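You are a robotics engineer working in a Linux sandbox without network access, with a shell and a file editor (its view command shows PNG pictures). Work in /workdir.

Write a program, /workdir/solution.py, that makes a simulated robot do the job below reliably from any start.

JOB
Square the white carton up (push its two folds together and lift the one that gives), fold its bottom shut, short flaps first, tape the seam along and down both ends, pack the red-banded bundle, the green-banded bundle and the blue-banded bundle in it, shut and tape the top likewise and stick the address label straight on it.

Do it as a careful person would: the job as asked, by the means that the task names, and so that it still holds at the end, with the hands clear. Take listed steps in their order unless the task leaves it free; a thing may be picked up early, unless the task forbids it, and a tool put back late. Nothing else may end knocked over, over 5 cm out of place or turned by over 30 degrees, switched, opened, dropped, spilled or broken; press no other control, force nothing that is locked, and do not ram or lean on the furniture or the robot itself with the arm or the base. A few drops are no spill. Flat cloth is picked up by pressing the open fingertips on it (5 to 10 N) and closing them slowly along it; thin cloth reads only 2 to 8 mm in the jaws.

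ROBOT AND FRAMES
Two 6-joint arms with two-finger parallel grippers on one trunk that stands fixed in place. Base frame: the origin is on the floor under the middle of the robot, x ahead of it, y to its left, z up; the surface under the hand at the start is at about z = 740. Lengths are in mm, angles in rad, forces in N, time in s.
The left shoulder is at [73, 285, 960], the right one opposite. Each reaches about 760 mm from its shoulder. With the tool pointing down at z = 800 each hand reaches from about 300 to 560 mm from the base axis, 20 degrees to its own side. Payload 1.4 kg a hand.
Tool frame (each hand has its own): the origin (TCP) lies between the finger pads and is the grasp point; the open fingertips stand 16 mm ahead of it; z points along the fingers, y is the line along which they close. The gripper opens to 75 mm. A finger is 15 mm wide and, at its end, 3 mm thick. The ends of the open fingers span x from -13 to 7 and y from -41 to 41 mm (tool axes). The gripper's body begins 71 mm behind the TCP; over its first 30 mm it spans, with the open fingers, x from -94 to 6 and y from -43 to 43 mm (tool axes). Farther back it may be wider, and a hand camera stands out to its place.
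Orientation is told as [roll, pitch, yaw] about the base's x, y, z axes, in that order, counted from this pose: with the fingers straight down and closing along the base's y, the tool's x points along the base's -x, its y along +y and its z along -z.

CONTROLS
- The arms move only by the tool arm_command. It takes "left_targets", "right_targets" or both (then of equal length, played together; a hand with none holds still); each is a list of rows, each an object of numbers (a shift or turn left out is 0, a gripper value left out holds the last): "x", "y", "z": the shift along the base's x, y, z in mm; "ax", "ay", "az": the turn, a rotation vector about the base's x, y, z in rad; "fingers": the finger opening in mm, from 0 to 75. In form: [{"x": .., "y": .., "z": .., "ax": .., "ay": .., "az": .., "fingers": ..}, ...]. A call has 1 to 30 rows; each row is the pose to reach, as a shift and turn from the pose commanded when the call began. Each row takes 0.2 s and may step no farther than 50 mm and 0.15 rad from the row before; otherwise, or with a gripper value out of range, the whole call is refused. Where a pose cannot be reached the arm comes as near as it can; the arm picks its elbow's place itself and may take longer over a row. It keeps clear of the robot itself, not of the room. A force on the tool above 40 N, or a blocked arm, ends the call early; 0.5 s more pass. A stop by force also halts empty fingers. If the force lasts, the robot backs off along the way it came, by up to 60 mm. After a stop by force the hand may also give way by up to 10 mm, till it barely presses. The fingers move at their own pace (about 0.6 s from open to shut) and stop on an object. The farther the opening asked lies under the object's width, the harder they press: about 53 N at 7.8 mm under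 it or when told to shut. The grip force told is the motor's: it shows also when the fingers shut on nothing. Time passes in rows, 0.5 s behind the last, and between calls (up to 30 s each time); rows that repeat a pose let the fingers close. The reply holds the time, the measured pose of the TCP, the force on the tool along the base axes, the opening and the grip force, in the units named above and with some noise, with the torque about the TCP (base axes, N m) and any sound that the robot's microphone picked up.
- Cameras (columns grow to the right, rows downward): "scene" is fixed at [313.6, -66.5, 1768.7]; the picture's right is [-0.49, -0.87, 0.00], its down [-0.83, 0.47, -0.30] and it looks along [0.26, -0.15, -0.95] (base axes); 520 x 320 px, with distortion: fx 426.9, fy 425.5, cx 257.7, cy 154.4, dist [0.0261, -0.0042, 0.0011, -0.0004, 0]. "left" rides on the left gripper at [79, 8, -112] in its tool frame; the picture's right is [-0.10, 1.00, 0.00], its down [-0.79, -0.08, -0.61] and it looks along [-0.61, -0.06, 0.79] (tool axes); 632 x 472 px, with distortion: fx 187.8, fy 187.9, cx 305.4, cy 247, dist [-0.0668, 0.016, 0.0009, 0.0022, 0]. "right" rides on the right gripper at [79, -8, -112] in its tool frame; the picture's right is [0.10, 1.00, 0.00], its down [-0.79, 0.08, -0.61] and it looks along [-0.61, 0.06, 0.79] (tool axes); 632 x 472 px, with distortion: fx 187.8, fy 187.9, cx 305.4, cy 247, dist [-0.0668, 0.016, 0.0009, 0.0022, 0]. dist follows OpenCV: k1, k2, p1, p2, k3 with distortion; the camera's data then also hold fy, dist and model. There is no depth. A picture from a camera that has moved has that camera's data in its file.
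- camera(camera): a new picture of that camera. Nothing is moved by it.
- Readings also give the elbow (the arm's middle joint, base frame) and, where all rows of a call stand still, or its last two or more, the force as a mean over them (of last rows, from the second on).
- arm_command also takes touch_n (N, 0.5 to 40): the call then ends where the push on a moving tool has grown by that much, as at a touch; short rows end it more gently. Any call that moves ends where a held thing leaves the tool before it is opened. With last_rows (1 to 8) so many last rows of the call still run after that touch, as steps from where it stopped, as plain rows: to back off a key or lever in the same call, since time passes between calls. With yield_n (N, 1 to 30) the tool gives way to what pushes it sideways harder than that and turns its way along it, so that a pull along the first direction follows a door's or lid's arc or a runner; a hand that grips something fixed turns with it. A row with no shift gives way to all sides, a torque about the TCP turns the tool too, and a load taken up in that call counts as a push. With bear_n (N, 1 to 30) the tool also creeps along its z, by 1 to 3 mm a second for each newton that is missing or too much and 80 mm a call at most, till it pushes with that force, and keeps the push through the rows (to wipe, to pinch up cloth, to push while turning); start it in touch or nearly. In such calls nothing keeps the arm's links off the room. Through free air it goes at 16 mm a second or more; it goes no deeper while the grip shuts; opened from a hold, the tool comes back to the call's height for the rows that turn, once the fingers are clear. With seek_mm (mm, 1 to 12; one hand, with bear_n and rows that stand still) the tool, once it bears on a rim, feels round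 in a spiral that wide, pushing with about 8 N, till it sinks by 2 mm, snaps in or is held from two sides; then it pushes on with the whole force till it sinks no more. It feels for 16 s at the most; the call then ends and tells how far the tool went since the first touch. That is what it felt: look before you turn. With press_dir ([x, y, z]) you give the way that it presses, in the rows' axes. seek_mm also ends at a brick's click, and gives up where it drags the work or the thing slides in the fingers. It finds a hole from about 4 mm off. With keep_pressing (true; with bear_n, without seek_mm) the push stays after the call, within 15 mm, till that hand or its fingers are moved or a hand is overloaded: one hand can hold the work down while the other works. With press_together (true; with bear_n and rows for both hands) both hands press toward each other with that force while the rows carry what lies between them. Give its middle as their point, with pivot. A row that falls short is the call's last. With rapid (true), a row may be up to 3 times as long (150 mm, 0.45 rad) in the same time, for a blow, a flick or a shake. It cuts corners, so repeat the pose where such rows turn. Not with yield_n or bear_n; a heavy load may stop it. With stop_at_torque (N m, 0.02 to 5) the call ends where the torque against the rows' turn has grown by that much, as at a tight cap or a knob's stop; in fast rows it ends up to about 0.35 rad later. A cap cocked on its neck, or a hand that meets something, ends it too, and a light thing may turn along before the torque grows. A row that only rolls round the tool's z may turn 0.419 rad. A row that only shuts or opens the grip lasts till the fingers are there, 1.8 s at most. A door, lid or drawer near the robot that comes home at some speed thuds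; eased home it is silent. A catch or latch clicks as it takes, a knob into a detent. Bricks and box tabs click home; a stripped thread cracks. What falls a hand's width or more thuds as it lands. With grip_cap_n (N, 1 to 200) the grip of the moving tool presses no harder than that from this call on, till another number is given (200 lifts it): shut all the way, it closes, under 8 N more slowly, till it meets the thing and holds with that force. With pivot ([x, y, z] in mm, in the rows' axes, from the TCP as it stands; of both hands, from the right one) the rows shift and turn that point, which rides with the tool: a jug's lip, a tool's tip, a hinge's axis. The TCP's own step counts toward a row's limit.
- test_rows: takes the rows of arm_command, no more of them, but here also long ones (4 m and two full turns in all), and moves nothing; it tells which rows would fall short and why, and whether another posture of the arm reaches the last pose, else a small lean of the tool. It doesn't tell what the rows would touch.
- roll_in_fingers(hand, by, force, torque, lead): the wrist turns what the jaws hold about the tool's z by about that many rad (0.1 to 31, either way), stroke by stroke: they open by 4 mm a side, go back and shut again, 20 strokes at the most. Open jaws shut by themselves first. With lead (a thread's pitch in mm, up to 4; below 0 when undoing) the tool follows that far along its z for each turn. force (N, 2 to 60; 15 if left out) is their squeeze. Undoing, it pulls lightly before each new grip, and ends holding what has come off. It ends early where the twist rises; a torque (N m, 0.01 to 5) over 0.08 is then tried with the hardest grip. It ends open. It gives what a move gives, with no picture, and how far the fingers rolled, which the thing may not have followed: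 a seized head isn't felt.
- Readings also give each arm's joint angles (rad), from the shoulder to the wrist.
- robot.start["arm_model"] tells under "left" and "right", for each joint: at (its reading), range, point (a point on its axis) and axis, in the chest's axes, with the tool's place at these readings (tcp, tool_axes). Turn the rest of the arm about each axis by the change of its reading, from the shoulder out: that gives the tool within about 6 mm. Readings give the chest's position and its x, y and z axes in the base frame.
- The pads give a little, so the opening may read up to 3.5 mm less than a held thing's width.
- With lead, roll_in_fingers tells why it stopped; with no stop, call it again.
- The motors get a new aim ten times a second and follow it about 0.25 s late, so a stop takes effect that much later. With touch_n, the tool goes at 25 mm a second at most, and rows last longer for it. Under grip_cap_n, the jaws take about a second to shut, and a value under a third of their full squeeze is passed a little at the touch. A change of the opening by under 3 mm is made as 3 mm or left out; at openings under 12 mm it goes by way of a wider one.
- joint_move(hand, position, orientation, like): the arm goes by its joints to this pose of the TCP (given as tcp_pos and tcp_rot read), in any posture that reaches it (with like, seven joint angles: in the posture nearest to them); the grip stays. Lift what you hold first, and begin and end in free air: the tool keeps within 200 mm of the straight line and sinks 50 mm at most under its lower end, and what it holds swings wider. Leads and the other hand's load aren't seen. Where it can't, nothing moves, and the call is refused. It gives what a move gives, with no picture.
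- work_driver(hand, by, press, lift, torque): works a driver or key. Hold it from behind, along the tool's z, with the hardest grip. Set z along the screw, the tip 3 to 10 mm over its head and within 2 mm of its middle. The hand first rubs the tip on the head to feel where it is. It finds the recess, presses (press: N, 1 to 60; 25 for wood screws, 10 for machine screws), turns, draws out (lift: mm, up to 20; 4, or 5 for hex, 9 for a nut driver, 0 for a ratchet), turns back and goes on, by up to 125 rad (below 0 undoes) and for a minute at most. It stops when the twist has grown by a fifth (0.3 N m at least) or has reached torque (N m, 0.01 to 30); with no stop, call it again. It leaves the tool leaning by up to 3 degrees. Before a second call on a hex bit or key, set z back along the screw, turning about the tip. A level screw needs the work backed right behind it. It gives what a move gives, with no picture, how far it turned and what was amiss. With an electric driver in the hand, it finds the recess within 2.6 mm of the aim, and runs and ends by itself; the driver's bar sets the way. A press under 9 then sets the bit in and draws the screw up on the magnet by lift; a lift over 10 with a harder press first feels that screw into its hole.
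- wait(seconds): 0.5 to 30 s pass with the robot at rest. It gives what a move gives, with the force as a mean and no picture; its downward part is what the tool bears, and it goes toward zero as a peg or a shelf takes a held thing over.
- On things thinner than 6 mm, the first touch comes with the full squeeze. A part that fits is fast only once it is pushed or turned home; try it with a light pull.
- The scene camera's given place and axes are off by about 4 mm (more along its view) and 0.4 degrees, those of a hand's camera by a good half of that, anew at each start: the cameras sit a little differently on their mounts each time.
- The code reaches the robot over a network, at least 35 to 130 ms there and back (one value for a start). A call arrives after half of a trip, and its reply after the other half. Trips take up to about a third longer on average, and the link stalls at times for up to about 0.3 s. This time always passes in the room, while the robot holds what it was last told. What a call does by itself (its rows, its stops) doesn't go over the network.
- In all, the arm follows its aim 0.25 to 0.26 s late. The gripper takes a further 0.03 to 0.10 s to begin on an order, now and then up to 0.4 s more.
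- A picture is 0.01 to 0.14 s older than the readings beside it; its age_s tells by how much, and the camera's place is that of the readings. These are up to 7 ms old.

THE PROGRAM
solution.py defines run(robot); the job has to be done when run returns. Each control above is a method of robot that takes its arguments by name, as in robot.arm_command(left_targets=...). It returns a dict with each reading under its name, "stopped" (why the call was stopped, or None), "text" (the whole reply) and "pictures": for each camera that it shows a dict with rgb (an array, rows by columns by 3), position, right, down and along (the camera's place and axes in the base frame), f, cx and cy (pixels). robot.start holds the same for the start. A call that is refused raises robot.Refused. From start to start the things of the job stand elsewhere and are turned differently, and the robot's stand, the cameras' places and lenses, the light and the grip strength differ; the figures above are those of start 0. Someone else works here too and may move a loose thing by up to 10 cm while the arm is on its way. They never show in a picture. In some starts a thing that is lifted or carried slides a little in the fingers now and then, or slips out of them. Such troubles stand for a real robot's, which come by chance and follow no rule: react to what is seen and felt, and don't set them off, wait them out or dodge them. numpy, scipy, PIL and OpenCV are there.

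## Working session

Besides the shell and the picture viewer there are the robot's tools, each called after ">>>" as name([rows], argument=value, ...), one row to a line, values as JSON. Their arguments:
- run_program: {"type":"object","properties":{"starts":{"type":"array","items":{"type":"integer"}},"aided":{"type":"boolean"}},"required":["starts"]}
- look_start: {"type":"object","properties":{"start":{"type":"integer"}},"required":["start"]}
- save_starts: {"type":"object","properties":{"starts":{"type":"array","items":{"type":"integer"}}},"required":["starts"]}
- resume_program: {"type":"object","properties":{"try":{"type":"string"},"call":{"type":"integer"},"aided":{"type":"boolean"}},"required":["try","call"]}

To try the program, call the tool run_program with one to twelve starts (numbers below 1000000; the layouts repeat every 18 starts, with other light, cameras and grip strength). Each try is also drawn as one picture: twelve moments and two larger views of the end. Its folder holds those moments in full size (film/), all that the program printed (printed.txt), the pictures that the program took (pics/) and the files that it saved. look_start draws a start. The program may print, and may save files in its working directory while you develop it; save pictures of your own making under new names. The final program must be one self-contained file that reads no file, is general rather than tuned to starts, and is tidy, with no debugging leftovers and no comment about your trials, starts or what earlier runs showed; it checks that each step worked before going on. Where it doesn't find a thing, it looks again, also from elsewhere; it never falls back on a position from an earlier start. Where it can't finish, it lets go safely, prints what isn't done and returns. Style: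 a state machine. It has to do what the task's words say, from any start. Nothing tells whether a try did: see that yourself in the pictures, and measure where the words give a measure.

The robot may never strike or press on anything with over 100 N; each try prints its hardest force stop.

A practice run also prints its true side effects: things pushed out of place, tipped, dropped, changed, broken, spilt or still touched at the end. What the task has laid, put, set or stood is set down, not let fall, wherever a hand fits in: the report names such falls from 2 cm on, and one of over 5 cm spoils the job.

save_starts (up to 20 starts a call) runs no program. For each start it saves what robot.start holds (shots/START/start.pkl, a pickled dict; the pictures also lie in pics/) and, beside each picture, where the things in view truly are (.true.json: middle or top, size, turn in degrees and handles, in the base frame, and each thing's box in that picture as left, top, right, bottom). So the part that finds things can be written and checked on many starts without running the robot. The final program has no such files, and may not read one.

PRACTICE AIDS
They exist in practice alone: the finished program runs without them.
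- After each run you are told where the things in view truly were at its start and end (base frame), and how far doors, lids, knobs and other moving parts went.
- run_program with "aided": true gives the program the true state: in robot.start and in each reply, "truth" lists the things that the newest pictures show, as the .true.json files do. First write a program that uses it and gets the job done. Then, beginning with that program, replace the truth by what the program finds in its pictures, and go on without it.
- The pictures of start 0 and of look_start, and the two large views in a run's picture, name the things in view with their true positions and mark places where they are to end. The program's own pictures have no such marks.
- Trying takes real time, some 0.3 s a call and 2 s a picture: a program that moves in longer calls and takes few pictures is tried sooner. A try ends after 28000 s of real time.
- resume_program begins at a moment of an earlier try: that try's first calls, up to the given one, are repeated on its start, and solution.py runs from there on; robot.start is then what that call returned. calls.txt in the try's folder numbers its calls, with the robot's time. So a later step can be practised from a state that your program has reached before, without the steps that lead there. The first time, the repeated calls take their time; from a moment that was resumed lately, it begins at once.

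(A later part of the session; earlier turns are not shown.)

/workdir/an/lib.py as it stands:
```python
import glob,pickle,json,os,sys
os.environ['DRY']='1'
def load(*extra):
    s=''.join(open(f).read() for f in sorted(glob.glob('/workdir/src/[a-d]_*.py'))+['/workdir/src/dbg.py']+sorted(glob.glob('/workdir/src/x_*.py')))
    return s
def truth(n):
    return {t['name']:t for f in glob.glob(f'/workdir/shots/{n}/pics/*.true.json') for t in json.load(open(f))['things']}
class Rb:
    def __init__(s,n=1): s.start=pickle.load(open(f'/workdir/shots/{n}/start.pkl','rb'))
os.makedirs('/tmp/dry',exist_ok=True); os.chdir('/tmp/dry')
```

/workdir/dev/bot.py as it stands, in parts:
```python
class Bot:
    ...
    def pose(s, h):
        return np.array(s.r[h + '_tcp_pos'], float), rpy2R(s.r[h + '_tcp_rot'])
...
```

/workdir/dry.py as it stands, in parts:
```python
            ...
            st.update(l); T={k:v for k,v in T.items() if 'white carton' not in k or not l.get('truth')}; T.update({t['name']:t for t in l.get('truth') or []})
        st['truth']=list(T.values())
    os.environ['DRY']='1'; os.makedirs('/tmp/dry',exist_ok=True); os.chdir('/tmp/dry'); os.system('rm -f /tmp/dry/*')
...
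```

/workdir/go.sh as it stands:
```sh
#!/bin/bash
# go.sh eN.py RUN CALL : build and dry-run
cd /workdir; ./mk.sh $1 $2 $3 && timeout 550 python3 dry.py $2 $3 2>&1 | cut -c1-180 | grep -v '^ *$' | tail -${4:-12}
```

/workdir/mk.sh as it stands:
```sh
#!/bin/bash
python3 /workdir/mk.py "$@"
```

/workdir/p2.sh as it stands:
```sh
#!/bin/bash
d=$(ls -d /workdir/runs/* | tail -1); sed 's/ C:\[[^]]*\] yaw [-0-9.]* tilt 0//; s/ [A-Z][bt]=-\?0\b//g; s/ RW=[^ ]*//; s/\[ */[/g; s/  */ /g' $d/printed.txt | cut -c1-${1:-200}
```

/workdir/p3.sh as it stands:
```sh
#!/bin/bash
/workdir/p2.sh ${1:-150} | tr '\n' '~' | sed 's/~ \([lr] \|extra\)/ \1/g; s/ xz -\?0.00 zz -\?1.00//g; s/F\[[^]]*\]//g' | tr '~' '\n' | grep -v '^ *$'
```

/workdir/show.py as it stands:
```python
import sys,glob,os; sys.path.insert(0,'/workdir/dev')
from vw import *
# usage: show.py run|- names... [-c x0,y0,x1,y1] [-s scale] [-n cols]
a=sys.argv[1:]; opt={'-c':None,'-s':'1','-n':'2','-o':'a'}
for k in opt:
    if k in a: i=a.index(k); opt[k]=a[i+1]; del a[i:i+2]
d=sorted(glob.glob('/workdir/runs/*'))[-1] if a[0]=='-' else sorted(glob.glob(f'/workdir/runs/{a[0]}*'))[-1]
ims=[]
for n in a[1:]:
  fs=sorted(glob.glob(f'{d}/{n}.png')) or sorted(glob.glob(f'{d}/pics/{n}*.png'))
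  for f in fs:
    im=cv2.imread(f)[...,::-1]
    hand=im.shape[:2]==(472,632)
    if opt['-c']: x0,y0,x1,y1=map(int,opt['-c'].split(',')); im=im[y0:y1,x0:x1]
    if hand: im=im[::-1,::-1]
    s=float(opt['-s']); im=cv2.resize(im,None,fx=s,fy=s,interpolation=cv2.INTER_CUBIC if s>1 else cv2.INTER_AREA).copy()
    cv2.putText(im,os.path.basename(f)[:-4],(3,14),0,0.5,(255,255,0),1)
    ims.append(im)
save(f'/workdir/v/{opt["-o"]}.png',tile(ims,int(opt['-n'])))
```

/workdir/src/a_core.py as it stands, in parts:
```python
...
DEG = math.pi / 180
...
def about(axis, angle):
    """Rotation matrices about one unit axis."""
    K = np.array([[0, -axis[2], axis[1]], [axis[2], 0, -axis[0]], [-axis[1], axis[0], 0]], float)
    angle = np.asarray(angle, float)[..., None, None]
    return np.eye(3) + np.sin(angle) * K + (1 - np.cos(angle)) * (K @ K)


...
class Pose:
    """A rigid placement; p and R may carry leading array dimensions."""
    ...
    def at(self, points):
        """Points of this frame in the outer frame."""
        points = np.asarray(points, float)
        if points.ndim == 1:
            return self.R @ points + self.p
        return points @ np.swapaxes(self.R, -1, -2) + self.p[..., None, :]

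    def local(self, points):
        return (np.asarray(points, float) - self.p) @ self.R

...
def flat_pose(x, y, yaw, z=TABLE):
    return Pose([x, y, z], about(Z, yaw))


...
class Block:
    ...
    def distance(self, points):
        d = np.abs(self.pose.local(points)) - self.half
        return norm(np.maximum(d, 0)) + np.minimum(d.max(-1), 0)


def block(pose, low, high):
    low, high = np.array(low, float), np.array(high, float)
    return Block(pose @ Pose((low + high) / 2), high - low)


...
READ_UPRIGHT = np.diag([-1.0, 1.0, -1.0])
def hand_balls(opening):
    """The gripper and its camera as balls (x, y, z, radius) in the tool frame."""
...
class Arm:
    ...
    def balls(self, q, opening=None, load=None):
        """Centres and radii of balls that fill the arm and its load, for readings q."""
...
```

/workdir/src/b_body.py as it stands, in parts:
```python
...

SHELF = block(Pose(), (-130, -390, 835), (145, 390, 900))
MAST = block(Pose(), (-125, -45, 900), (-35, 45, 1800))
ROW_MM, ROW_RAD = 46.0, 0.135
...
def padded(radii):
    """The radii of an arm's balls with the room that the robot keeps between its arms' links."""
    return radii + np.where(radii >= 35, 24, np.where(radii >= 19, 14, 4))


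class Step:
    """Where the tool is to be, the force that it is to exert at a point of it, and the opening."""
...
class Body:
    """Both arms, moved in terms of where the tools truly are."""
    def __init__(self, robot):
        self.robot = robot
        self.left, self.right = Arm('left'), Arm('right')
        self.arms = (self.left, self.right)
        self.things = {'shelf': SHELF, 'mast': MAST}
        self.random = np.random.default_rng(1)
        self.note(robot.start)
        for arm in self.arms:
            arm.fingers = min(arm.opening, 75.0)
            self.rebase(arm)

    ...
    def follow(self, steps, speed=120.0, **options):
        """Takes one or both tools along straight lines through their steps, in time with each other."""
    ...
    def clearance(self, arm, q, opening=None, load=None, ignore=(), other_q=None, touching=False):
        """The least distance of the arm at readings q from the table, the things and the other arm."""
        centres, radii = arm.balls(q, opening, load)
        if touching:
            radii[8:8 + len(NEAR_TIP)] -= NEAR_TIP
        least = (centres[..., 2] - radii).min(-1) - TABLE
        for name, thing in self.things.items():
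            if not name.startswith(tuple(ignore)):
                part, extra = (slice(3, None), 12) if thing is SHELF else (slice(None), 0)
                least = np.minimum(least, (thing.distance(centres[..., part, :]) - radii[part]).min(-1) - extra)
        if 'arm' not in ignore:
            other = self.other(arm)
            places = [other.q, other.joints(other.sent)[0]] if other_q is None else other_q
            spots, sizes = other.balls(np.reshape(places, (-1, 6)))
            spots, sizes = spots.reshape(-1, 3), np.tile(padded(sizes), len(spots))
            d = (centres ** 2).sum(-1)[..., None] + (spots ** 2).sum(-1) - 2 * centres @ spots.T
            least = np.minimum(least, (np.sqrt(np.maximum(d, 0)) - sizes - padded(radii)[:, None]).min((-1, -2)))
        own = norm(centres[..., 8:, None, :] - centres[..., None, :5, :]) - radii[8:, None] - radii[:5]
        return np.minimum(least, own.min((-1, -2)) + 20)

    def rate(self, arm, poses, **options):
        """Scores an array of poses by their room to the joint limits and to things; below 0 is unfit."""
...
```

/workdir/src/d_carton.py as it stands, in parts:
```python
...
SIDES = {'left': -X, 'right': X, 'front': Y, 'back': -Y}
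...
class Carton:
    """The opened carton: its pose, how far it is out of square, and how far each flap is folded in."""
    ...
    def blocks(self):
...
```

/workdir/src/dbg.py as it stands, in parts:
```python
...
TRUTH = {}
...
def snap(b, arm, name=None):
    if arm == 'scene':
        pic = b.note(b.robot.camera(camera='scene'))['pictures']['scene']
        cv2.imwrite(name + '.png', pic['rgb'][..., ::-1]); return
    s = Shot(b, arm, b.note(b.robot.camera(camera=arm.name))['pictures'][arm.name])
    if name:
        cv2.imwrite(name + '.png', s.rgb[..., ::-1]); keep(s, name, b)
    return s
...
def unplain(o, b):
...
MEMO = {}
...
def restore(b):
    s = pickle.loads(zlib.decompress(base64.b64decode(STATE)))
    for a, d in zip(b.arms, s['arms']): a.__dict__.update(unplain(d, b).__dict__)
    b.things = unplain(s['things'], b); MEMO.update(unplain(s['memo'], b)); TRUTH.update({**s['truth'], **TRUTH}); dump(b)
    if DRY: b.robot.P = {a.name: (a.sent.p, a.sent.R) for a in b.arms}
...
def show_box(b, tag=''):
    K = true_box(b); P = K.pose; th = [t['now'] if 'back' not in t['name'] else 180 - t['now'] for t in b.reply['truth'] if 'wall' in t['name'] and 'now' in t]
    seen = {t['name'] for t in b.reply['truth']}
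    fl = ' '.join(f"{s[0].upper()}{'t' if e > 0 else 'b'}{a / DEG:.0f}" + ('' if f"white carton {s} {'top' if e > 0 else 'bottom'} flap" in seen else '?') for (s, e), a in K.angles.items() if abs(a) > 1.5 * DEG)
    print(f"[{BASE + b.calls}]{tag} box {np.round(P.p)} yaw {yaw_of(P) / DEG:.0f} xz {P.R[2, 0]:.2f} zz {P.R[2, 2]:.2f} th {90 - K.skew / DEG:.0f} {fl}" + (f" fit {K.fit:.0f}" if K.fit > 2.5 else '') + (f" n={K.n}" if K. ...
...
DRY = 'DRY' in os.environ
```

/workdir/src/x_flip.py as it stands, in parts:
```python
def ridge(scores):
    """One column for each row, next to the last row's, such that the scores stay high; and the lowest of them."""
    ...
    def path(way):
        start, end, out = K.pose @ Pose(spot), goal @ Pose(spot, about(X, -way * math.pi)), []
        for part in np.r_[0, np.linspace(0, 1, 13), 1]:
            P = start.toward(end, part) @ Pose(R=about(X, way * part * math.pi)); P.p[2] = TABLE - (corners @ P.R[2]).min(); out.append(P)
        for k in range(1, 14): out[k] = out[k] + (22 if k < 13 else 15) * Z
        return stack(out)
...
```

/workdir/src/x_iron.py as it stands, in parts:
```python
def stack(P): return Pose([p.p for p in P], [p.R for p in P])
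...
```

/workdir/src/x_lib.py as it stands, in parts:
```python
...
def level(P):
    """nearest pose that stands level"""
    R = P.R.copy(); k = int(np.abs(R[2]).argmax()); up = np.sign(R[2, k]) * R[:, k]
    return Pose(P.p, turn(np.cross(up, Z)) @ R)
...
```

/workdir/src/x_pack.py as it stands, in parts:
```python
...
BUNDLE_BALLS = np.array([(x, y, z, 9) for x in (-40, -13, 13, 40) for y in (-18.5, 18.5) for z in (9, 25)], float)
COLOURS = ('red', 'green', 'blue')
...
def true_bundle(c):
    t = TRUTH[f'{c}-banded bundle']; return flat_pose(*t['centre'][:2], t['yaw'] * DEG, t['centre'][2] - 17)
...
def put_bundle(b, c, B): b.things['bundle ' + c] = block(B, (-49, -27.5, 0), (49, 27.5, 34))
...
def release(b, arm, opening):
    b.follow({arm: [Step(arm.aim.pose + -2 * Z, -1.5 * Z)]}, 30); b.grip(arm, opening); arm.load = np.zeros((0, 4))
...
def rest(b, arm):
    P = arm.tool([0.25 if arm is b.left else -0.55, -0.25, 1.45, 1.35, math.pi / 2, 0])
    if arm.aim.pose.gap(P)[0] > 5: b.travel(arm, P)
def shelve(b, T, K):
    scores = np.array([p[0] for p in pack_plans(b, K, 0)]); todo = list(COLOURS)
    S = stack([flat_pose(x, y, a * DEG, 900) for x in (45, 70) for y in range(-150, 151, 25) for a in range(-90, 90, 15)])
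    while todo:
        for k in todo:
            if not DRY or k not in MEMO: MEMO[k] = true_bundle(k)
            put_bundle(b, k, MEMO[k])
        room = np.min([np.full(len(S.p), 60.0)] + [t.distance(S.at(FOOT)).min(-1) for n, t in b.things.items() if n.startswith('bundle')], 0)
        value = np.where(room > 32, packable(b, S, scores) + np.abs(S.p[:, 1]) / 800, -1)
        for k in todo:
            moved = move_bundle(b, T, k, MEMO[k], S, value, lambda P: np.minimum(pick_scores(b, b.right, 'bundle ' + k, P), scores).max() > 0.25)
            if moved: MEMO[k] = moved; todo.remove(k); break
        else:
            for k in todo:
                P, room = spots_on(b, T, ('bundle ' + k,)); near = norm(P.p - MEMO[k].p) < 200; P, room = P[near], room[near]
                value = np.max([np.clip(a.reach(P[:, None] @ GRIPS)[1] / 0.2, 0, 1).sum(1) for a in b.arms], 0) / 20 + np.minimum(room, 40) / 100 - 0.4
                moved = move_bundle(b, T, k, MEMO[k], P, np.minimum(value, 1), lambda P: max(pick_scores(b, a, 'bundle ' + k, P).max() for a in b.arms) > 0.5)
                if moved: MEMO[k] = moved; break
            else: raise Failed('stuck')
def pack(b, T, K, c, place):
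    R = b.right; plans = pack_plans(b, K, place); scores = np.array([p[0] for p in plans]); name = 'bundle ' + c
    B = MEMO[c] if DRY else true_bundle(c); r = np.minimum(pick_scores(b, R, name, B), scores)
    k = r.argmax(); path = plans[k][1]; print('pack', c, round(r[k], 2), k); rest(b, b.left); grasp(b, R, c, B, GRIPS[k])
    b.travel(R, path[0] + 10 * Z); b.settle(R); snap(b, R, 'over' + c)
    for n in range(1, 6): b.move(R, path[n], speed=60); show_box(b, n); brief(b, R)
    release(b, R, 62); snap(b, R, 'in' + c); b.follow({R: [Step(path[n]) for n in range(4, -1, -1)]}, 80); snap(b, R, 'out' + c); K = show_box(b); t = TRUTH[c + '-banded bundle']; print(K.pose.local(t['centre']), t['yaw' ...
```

```bash
cd /workdir; python3 - <<'E'
s=open('src/b_body.py').read()
s=s.replace("""SHELF = block(Pose(), (-130, -390, 835), (145, 390, 900))
""","""SHELF_TOP = 856.0
SHELF = block(Pose(), (-130, -390, 835), (145, 390, SHELF_TOP))
TRUNK = block(Pose(), (-130, -390, 835), (145, 390, 900))       # what the robot keeps its links out of
""")
s=s.replace("self.things = {'shelf': SHELF, 'mast': MAST}","self.things = {}")
s=s.replace("""                part, extra = (slice(3, None), 12) if thing is SHELF else (slice(None), 0)
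                least = np.minimum(least, (thing.distance(centres[..., part, :]) - radii[part]).min(-1) - extra)
""","""                least = np.minimum(least, (thing.distance(centres) - radii).min(-1))
        outer = np.arange(len(radii)) > 2
        for part, which, room in ((SHELF, outer, radii), (MAST, outer, padded(radii) - 8),
                                  (TRUNK, outer & (radii >= 19), radii + 12)):
            least = np.minimum(least, (part.distance(centres[..., which, :]) - room[which]).min(-1))
""")
open('src/b_body.py','w').write(s)
s=open('src/dbg.py').read()
s=s.replace("b.things = unplain(s['things'], b);","b.things = unplain(s['things'], b); [b.things.pop(n, 0) for n in ('shelf', 'mast')];")
open('src/dbg.py','w').write(s)
s=open('src/x_pack.py').read()
s=s.replace("flat_pose(x, y, a * DEG, 900) for x in (45, 70) for y in range(-150, 151, 25)","flat_pose(x, y, a * DEG, SHELF_TOP) for x in (60, 85) for y in range(-125, 126, 25)")
s=s.replace("def shelve(b, T, K):","def shelve(b, T, K, todo):").replace("; todo = list(COLOURS)","")
s=s.replace("""release(b, R, 62); snap(b, R, 'in' + c); b.follow({R: [Step(path[n]) for n in range(4, -1, -1)]}, 80)""","""release(b, R, 64); snap(b, R, 'in' + c); up = path[5] @ Pose(-32 * Z); b.follow({R: [Step(up), Step(path[3], fingers=40)] + [Step(path[n]) for n in (2, 1, 0)]}, 80)""")
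open('src/x_pack.py','w').write(s)
E
cat > src/e58.py <<'E'
def run(robot):
    b = Body(robot); restore(b); L, R = b.left, b.right; T = flat_pose(627, 207, math.atan2(-0.702, -0.712))
    for n in list(b.things):
        if 'bundle' in n: del b.things[n]
    K = show_box(b); K.pose = level(K.pose); MEMO.clear(); MEMO['blue'] = true_bundle('blue'); put_bundle(b, 'blue', MEMO['blue'])
    rest(b, R); shelve(b, T, K, ['green'])
    if not DRY: rest(b, L); snap(b, 'scene', 's0')
    for place, c in list(enumerate(COLOURS))[1:]: K = pack(b, T, K, c, place)
    print([(TRUTH[c + '-banded bundle']['tilt'], K.pose.local(TRUTH[c + '-banded bundle']['centre'])) for c in COLOURS]); rest(b, R); snap(b, 'scene', 's1')
    print(' ' * 2500)
E
tail -2 runs/073_start1/calls.txt | cut -c1-100; ./go.sh e58.py 073 397 190 | cut -c1-170 | grep -v '^   [lr] \|box'
```

```text
396 679.7 s arm_command
397 679.8 s camera
state of call 396
SHORT 397 left  row 1 (row 1: the arm would meet the robot's body; short by 21.0 mm and 0.087 rad)
SHORT 398 left  row 1 (row 1: the arm would meet the robot's body; short by 21.0 mm and 0.087 rad)
green 174 0 90 1.0133760110238939
move green left True 1.46 [ 60. 125. 856.] -15
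SHORT 399 left  row 1 (row 1: the arm would meet the robot's body; short by 21.0 mm and 0.087 rad)
SHORT 400 left  row 1 (row 1: the arm would meet the robot's body; short by 21.0 mm and 0.087 rad)
SHORT 401 left  row 1 (row 1: the arm would meet the robot's body; short by 21.0 mm and 0.087 rad)
SHORT 402 left  row 1 (row 1: the arm would meet the robot's body; short by 21.0 mm and 0.087 rad)
SHORT 403 left  row 1 (row 1: the arm would meet the robot's body; short by 21.0 mm and 0.087 rad)
grasp green 0.0 0.0 [588.0, 140.0, 757.0] [588. 140. 802.]
SHORT 404 left  row 1 (row 1: the arm would meet the robot's body; short by 21.0 mm and 0.087 rad)
SHORT 405 left  row 1 (row 1: the arm would meet the robot's body; short by 21.0 mm and 0.087 rad)
SHORT 406 left  row 1 (row 1: the arm would meet the robot's body; short by 21.0 mm and 0.087 rad)
SHORT 407 left  row 1 (row 1: the arm would meet the robot's body; short by 21.0 mm and 0.087 rad)
SHORT 408 left  row 1 (row 1: the arm would meet the robot's body; short by 21.0 mm and 0.087 rad)
pack green 0.52 42
SHORT 409 left  row 1 (row 1: the arm would meet the robot's body; short by 21.0 mm and 0.087 rad)
SHORT 410 left  row 1 (row 1: the arm would meet the robot's body; short by 21.0 mm and 0.087 rad)
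SHORT 411 left  row 1 (row 1: the arm would meet the robot's body; short by 21.0 mm and 0.087 rad)
SHORT 412 left  row 1 (row 1: the arm would meet the robot's body; short by 21.0 mm and 0.087 rad)
SHORT 413 left  row 1 (row 1: the arm would meet the robot's body; short by 21.0 mm and 0.087 rad)
SHORT 414 left  row 1 (row 1: the arm would meet the robot's body; short by 21.0 mm and 0.087 rad)
grasp green 0.0 0.0 [588.0, 140.0, 757.0] [ 60. 125. 918.]
SHORT 415 left  row 1 (row 1: the arm would meet the robot's body; short by 21.0 mm and 0.087 rad)
SHORT 416 left  row 1 (row 1: the arm would meet the robot's body; short by 21.0 mm and 0.087 rad)
SHORT 417 left  row 1 (row 1: the arm would meet the robot's body; short by 21.0 mm and 0.087 rad)
SHORT 418 left  row 1 (row 1: the arm would meet the robot's body; short by 21.0 mm and 0.087 rad)
SHORT 419 left  row 1 (row 1: the arm would meet the robot's body; short by 21.0 mm and 0.087 rad)
SHORT 420 left  row 1 (row 1: the arm would meet the robot's body; short by 21.0 mm and 0.087 rad)
SHORT 421 left  row 1 (row 1: the arm would meet the robot's body; short by 21.0 mm and 0.087 rad)
SHORT 422 left  row 1 (row 1: the arm would meet the robot's body; short by 21.0 mm and 0.087 rad)
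SHORT 423 left  row 1 (row 1: the arm would meet the robot's body; short by 21.0 mm and 0.087 rad)
SHORT 424 left  row 1 (row 1: the arm would meet the robot's body; short by 21.0 mm and 0.087 rad)
SHORT 425 left  row 1 (row 1: the arm would meet the robot's body; short by 21.0 mm and 0.087 rad)
SHORT 426 left  row 1 (row 1: the arm would meet the robot's body; short by 21.0 mm and 0.087 rad)
[-302.48  107.96  -34.51] 18.0 0
pack blue 0.72 15
SHORT 427 left  row 1 (row 1: the arm would meet the robot's body; short by 21.0 mm and 0.087 rad)
SHORT 428 left  row 1 (row 1: the arm would meet the robot's body; short by 21.0 mm and 0.087 rad)
SHORT 429 left  row 1 (row 1: the arm would meet the robot's body; short by 21.0 mm and 0.087 rad)
SHORT 430 left  row 1 (row 1: the arm would meet the robot's body; short by 21.0 mm and 0.087 rad)
SHORT 431 left  row 1 (row 1: the arm would meet the robot's body; short by 21.0 mm and 0.087 rad)
grasp blue 0.0 0.0 [43.0, -148.0, 873.0] [  43. -148.  918.]
SHORT 432 left  row 1 (row 1: the arm would meet the robot's body; short by 21.0 mm and 0.087 rad)
SHORT 433 left  row 1 (row 1: the arm would meet the robot's body; short by 21.0 mm and 0.087 rad)
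SHORT 434 left  row 1 (row 1: the arm would meet the robot's body; short by 21.0 mm and 0.087 rad)
SHORT 435 left  row 1 (row 1: the arm would meet the robot's body; short by 21.0 mm and 0.087 rad)
SHORT 436 left  row 1 (row 1: the arm would meet the robot's body; short by 21.0 mm and 0.087 rad)
SHORT 437 left  row 1 (row 1: the arm would meet the robot's body; short by 21.0 mm and 0.087 rad)
SHORT 438 left  row 1 (row 1: the arm would meet the robot's body; short by 21.0 mm and 0.087 rad)
SHORT 439 left  row 1 (row 1: the arm would meet the robot's body; short by 21.0 mm and 0.087 rad)
SHORT 440 left  row 1 (row 1: the arm would meet the robot's body; short by 21.0 mm and 0.087 rad)
SHORT 441 left  row 1 (row 1: the arm would meet the robot's body; short by 21.0 mm and 0.087 rad)
SHORT 442 left  row 1 (row 1: the arm would meet the robot's body; short by 21.0 mm and 0.087 rad)
SHORT 443 left  row 1 (row 1: the arm would meet the robot's body; short by 21.0 mm and 0.087 rad)
[  46.34 -401.11   77.75] 159.0 0
[(3, array([ 11.5 ,  22.09, -30.18])), (0, array([-302.34,  107.79,  -36.18])), (0, array([  46.04, -400.74,   79.82]))]
SHORT 444 left  row 1 (row 1: the arm would meet the robot's body; short by 21.0 mm and 0.087 rad)
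SHORT 445 left  row 1 (row 1: the arm would meet the robot's body; short by 21.0 mm and 0.087 rad)
```

```bash
cd /workdir; sed -i "s/        st\['truth'\]=list(T.values())/        st={k:v for k,v in st.items() if 'out of reach' not in k and k not in ('sound',)}; st['truth']=list(T.values())/" dry.py; ./go.sh e58.py 073 397 190 | cut -c1-170 | grep -v '^   [lr] \|box'
```

```text
state of call 396
green 174 0 90 1.0133760110238939
move green left True 1.46 [ 60. 125. 856.] -15
grasp green 0.0 0.0 [588.0, 140.0, 757.0] [588. 140. 802.]
pack green 0.52 42
grasp green 0.0 0.0 [588.0, 140.0, 757.0] [ 60. 125. 918.]
[-302.48  107.96  -34.51] 18.0 0
pack blue 0.72 15
grasp blue 0.0 0.0 [43.0, -148.0, 873.0] [  43. -148.  918.]
[  46.34 -401.11   77.75] 159.0 0
[(3, array([ 11.5 ,  22.09, -30.18])), (0, array([-302.34,  107.79,  -36.18])), (0, array([  46.04, -400.74,   79.82]))]
```

>>> resume_program(try="073_start1", call=397, aided=true)

```text
start 1: the program ran to its end; ended at 781 s after 70 calls; force stops 0; side effects: bundle green was dropped, not set down; green-banded bundle was let fall 18 cm into its place; picture: runs/074_start1/film.png
truly, at the start (base frame, mm): red-banded bundle middle [689.0, 39.0, 757.0], turned 144.0 degrees; white carton inside top [359.0, -190.0, 818.0], turned -107.0 degrees; green-banded bundle middle [497.0, -15.0, 757.0], turned 33.0 degrees; blue-banded bundle middle [592.0, -75.0, 757.0], turned -135.0 degrees; address label middle [763.0, -82.0, 815.0], turned -155.0 degrees; white carton left bottom flap middle [331.0, -145.0, 748.0], turned to 0.0 degrees (shut 90.0, open 0.0); white carton front bottom flap middle [317.0, -177.0, 742.0], turned to 0.0 degrees (shut 90.0, open 0.0); white carton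 left wall middle [412.0, -169.0, 748.0], turned to 2.0 degrees (shut 90.0, open 0.0); white carton back bottom flap middle [274.0, -321.0, 751.0], turned to 0.0 degrees (shut 90.0, open 0.0); white carton back wall middle [359.0, -346.0, 751.0], turned to 178.0 degrees (shut 90.0, open 0.0); white carton left top flap middle [494.0, -193.0, 748.0], turned to 0.0 degrees (shut 90.0, open 0.0); white carton front top flap middle [487.0, -228.0, 742.0], turned to 0.0 degrees (shut 90.0, open 0.0); white carton back top flap middle [444.0, -372.0, 751.0], turned to 0.0 degrees (shut 90.0, open 0.0); red tape gun middle [199.0, -571.0, 769.0], turned -15.0 degrees; carton leaflet middle [647.0, -493.0, 873.0], turned -129.0 degrees
truly, at the end (base frame, mm): white carton middle [516.0, -150.0, 793.0], turned -94.0 degrees; red-banded bundle middle [461.0, -163.0, 763.0], turned -92.0 degrees; green-banded bundle middle [383.0, -119.0, 774.0], turned -94.0 degrees; blue-banded bundle middle [427.0, -151.0, 796.0], turned -95.0 degrees; address label middle [763.0, -82.0, 815.0], turned -155.0 degrees; white carton right top flap middle [431.0, -260.0, 878.0], turned to 0.1 degrees (shut 90.0, open 0.0); white carton left top flap middle [445.0, -36.0, 878.0], turned to -0.8 degrees (shut 90.0, open 0.0); red tape gun middle [188.0, -576.0, 769.0], turned -15.0 degrees; white carton back top flap middle [362.0, -146.0, 881.0], turned to 0.6 degrees (shut 90.0, open 0.0); white carton right wall middle [431.0, -260.0, 793.0], turned to 87.4 degrees (shut 90.0, open 0.0)
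truly, parts that move: white carton left bottom flap turns from 90 (shut) to 0 (open) degrees: 0 at the start, 0 to 89.7 on the way, 89.7 at the end; white carton front bottom flap turns from 90 (shut) to 0 (open) degrees: 0 at the start, 0 to 89.9 on the way, 89.9 at the end; white carton left wall turns from 90 (shut) to 0 (open) degrees: 2 at the start, 2 to 87.4 on the way, 87.4 at the end; white carton back bottom flap turns from 90 (shut) to 0 (open) degrees: 0 at the start, 0 to 89.7 on the way, 89.7 at the end; white carton back wall turns from 90 (shut) to 0 (open) degrees: 178 at the start, 92.6 to 178 on the way, 92.6 at the end; white carton left top flap turns from 90 (shut) to 0 (open) degrees: 0 at the start, -0.8 to 1.5 on the way, -0.8 at the end; white carton front top flap turns from 90 (shut) to 0 (open) degrees: 0 at the start, -1.6 to 1.3 on the way, -1.1 at the end; white carton back top flap turns from 90 (shut) to 0 (open) degrees: 0 at the start, 0 to 0.6 on the way, 0.6 at the end
```

```bash
cd /workdir; ./p3.sh | cut -c1-190; sed -n 1,80p runs/074_start1/calls.txt | grep -n . | tail -1; python3 show.py - overgreen ingreen outgreen outblue
```

```text
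[397] box [446. -148. 793.] yaw -97 th 87 Lb90? Rb90 Fb90 Bb90 fit 3
move green left True 1.46 [60. 125. 856.] -15
grasp green 54.3 54.3 [585.0, 136.0, 791.0] [585. 142. 792.]
pack green 0.52 42
grasp green 54.3 54.3 [55.0, 128.0, 911.0] [54. 127. 910.]
[431]1 box [437. -150. 793.] yaw -91 th 87 Lb90 Rb90? Fb90 Bb90 r [453. -90. 912.] off[0. 0. 3.] 
[432]2 box [437. -150. 793.] yaw -91 th 87 Lb90 Rb90? Fb90 Bb90 r [454. -84. 872.] off[-0. -1. 3.] 
[433]3 box [437. -151. 793.] yaw -91 th 87 Lb90 Rb90 Fb90 Bb90 r [454. -81. 836.] off[-0. 1. 2.] 
[434]4 box [437. -151. 793.] yaw -91 th 87 Lb90 Rb90 Fb90 Bb90 r [439. -82. 803.] off[-2. -1. 2.] 
[435]5 box [437. -150. 793.] yaw -91 th 87 Lb90 Rb90 Fb90 Bb90 r [433. -80. 791.] off[11. -1. 25.] 
[440] box [441. -148. 793.] yaw -94 th 87 Lb90 Rb90? Fb90 Bb90
[-57.42 6.95 152.71] -101.0 32
pack blue 0.76 18
grasp blue 54.3 54.3 [43.0, -148.0, 915.0] [43. -148. 914.]
[456]1 box [440. -149. 793.] yaw -94 th 87 Lb90? Rb90 Fb90 Bb90 r [440. -148. 910.] off[-1. -0. 5.] 
[457]2 box [440. -149. 793.] yaw -94 th 87 Lb90? Rb90 Fb90 Bb90 r [440. -149. 872.] off[-0. -1. 6.] 
[458]3 box [440. -149. 793.] yaw -94 th 87 Lb90? Rb90 Fb90 Bb90 r [439. -149. 836.] off[-2. -1. 6.] 
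[459]4 box [440. -148. 793.] yaw -94 th 87 Lb90 Rb90 Fb90 Bb90 r [430. -148. 817.] off[-3. -1. 6.] 
[460]5 box [439. -148. 793.] yaw -94 th 87 Lb90 Rb90 Fb90 Bb90 r [424. -147. 800.] off[2. -0. 6.] 
[465] box [439. -148. 793.] yaw -94 th 87 Lb90? Rb90 Fb90 Bb90 fit 3
[3.43 -11.5 2.88] -95.0 13
[(3, array([13.14, 23.2 , -30.19])), (90, array([-25.58, -57.54, -19.19])), (13, array([3.43, -11.52, 2.81]))]
80:80 120.7 s arm_command
```

View /workdir/v/a.png

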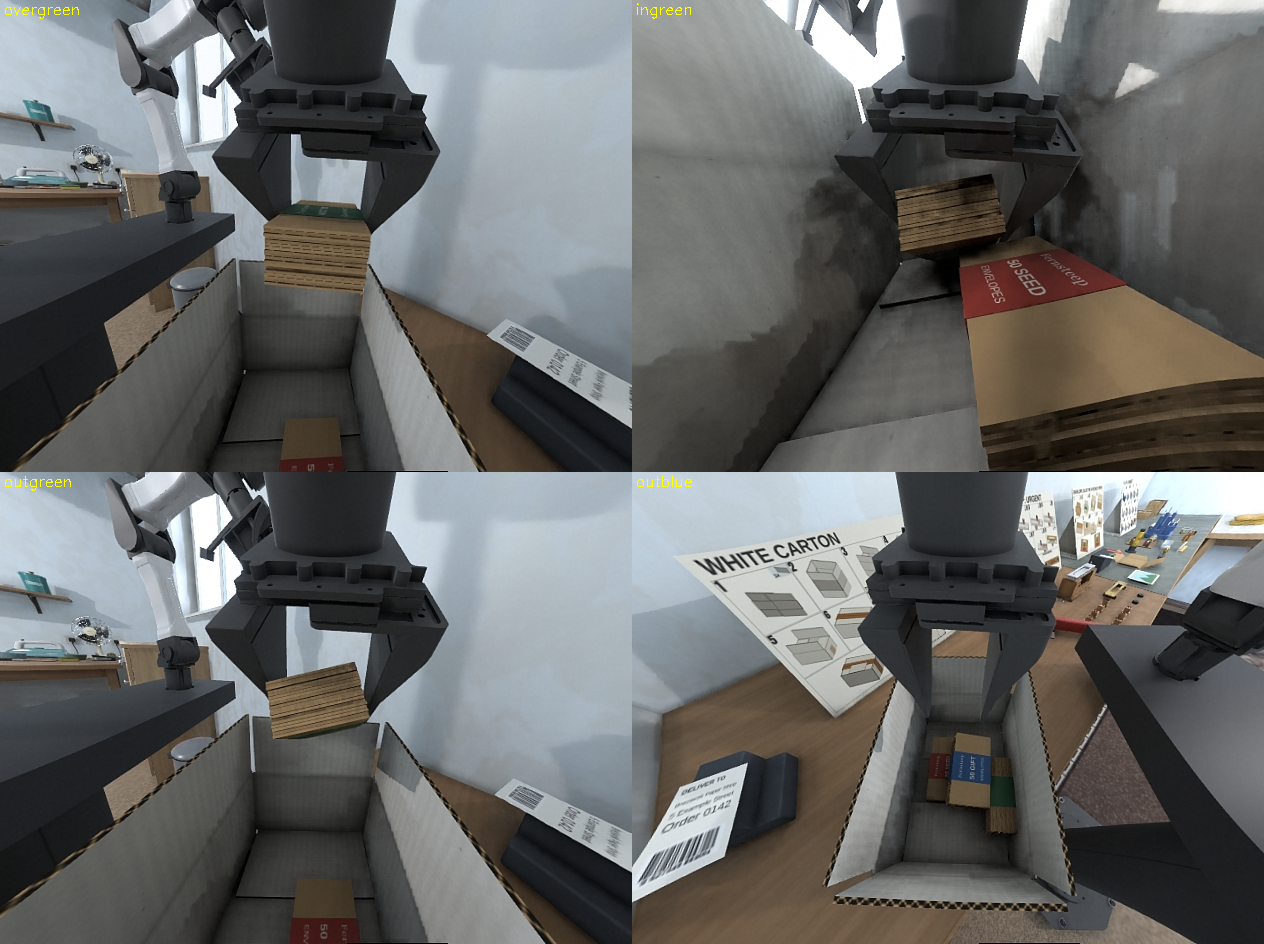

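```bash
cd /workdir; cat > an/pk.py <<'E'
exec(open('/workdir/an/lib.py').read()); exec(load())
b=Body(Rb(1)); K=Carton(flat_pose(445,-140,-90*DEG,793.5),0,{(s,-1):math.pi/2 for s in SIDES})
def path(g,xs,h0):
    slots=np.arange(-63,64,7.0); hs=[190,160,130,100,75,50,25,0]; hs=[h for h in hs if h>h0]+[h0]
    P=stack([stack([Pose([s,0,h-44.5])@g for s in slots]) for h in hs]); balls=np.vstack([hand_balls(64),np.c_[g.local(BUNDLE_BALLS[:,:3]),BUNDLE_BALLS[:,3]]]); c=P.at(balls[:,:3])
    room=np.min([(t.distance(c)-balls[:,3]).min(-1) for n,t in K.at(Pose()).blocks().items() if not n.endswith('-1')],0)
    for k,h in enumerate(hs):
        if h<=max(h0,50 if xs<0 else 0): room[k,np.abs(slots-xs)>3.6]=-50
    ch,w=ridge(np.minimum(room,20)/20); return P[np.arange(len(hs)),ch],20*w,slots[ch]
for xs,h0 in ((49,0),(-49,0),(0,34)):
  for flip in (0,1):
    print('x',xs,'flip',flip)
    for s in (-30,-15,0,15,30):
        row=''
        for p in range(-45,46,10):
            g=Pose(R=about(Z,flip*math.pi))@Pose([s,0,23],about(Y,p*DEG)@READ_UPRIGHT); P,room,sl=path(g,xs,h0)
            r=b.rate(b.right,K.pose@P,opening=60,ignore=('arm',)).min(); l=b.rate(b.left,K.pose@P,opening=60,ignore=('arm',)).min()
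            row+=f' {room:4.0f}{"R" if r>.3 else " "}{"L" if l>.3 else " "}'
        print(f'{s:4d}',row)
E
python3 an/pk.py
```

```text
x 49 flip 0
 -30   -13 L  -20    -20     -5      2R   -12R   -27R   -35R   -24R   -20  
 -15   -23    -16     -5     -0    -13R   -16R   -33R   -23R   -15R   -13  
   0    -8     -1     -1    -15    -14R   -28R   -25R    -8R   -16R   -15  
  15     7     -0    -15    -16R   -22R   -30R   -12R   -19R   -10R   -13  
  30     1    -15    -20    -15R   -36R   -15R   -20R   -12R   -11R   -20  
x 49 flip 1
 -30   -18R   -36R   -20R    -6R    -4R   -12R   -10    -17      9    -11  
 -15   -30R   -27R   -10R   -10R   -12R    -2R   -25     -2     -6    -26  
   0   -28R   -24R   -15R    -7R    -4R   -17R   -11      5    -21    -32  
  15   -36R   -13R    -4R    -9R   -11R   -19      4    -10    -36    -32  
  30   -22R    -4R   -12R    -8R   -25R    -4     11    -23    -31    -26  
x -49 flip 0
 -30   -18 L  -36 L  -20     -6     -4    -12R   -10R   -17R     9R   -11  
 -15   -30 L  -27    -10    -10    -12     -2R   -25R    -2R    -6R   -26  
   0   -28 L  -24    -15     -7     -4R   -17R   -11R     5R   -21R   -32  
  15   -36 L  -13     -4     -9    -11R   -19R     4R   -10R   -36R   -32  
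  30   -22 L   -4    -12     -8    -25R    -4R    11R   -23R   -31R   -26  
x -49 flip 1
 -30   -13R   -20R   -20R    -5R     2R   -12    -27    -35    -24    -20  
 -15   -23R   -16R    -5R    -0R   -13R   -16    -33    -23    -15    -13  
   0    -8R    -1R    -1R   -15R   -14R   -28    -25     -8    -16    -15  
  15     7R    -0R   -15R   -16R   -22    -30    -12    -19    -10    -13  
  30     1R   -15R   -20R   -15R   -36    -15    -20    -12    -11    -20  
x 0 flip 0
 -30    -8 L  -14     -8     -5    -15R    -6R    15R     1R   -20R   -36R 
 -15   -14 L   -8     -8    -12    -21R     4R     9R   -13R   -35R   -26R 
   0   -10 L   -8    -12    -24     -6R     7R    -6R   -23R   -30R   -32R 
  15    -9 L  -16    -24     -9      6R    -8R   -20R   -31R   -28R   -18R 
  30   -24 L  -20     -9      4     -9R   -18R   -29R   -27R   -17R   -15R 
x 0 flip 1
 -30    -8R   -14R    -8R    -5R   -15R    -6     15      1    -20    -36  
 -15   -14R    -8R    -8R   -12R   -21R     4      9    -13    -35    -26  
   0   -10R    -8R   -12R   -24R    -6R     7     -6    -23    -30    -32  
  15    -9R   -16R   -24R    -9R     6R    -8    -20    -31    -28    -18  
  30   -24R   -20R    -9R     4R    -9R   -18    -29    -27    -17    -15  
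```

```bash
cd /workdir; cat > an/pk.py <<'E'
exec(open('/workdir/an/lib.py').read()); exec(load())
B=hand_balls(64)
for depth in (145,111,68):
  print('depth',depth)
  for p in range(-50,51,10):
    R=about(Y,p*DEG)@READ_UPRIGHT; c=B[:,:3]@R.T; r=B[:,3]; over=np.clip(c[:,2]-depth,0,None); ok=over<r; w=np.sqrt(r[ok]**2-over[ok]**2)
    lo,hi=(c[ok,0]-w).min(),(c[ok,0]+w).max(); print(p,'TCP x from %.0f to %.0f'%(-110-lo,110-hi),' lowest %.0f'%(c[:,2]-r).min(), ' camera x %.0f z %.0f'%tuple((R@[82,0,-120])[[0,2]]))
E
python3 an/pk.py
```

```text
depth 145
-50 TCP x from 59 to 89  lowest -14  camera x -145 z 14
-40 TCP x from 54 to 72  lowest -15  camera x -140 z 39
-30 TCP x from 45 to 56  lowest -16  camera x -131 z 63
-20 TCP x from 32 to 41  lowest -17  camera x -118 z 85
-10 TCP x from 16 to 27  lowest -16  camera x -102 z 104
0 TCP x from -4 to 14  lowest -16  camera x -82 z 120
10 TCP x from -26 to 0  lowest -17  camera x -60 z 132
20 TCP x from -50 to -26  lowest -17  camera x -36 z 141
30 TCP x from -75 to -58  lowest -17  camera x -11 z 145
40 TCP x from -96 to -81  lowest -21  camera x 14 z 145
50 TCP x from -95 to -99  lowest -38  camera x 39 z 140
depth 111
-50 TCP x from 59 to 89  lowest -14  camera x -145 z 14
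-40 TCP x from 54 to 72  lowest -15  camera x -140 z 39
-30 TCP x from 45 to 56  lowest -16  camera x -131 z 63
-20 TCP x from 32 to 41  lowest -17  camera x -118 z 85
-10 TCP x from 16 to 27  lowest -16  camera x -102 z 104
0 TCP x from -6 to 14  lowest -16  camera x -82 z 120
10 TCP x from -39 to 0  lowest -17  camera x -60 z 132
20 TCP x from -99 to -13  lowest -17  camera x -36 z 141
30 TCP x from -98 to -41  lowest -17  camera x -11 z 145
40 TCP x from -96 to -80  lowest -21  camera x 14 z 145
50 TCP x from -95 to -99  lowest -38  camera x 39 z 140
depth 68
-50 TCP x from 59 to 93  lowest -14  camera x -145 z 14
-40 TCP x from 54 to 89  lowest -15  camera x -140 z 39
-30 TCP x from 45 to 79  lowest -16  camera x -131 z 63
-20 TCP x from 25 to 53  lowest -17  camera x -118 z 85
-10 TCP x from -91 to 28  lowest -16  camera x -102 z 104
0 TCP x from -101 to 16  lowest -16  camera x -82 z 120
10 TCP x from -102 to 1  lowest -17  camera x -60 z 132
20 TCP x from -99 to -11  lowest -17  camera x -36 z 141
30 TCP x from -98 to -20  lowest -17  camera x -11 z 145
40 TCP x from -96 to -50  lowest -21  camera x 14 z 145
50 TCP x from -95 to -92  lowest -38  camera x 39 z 140
```

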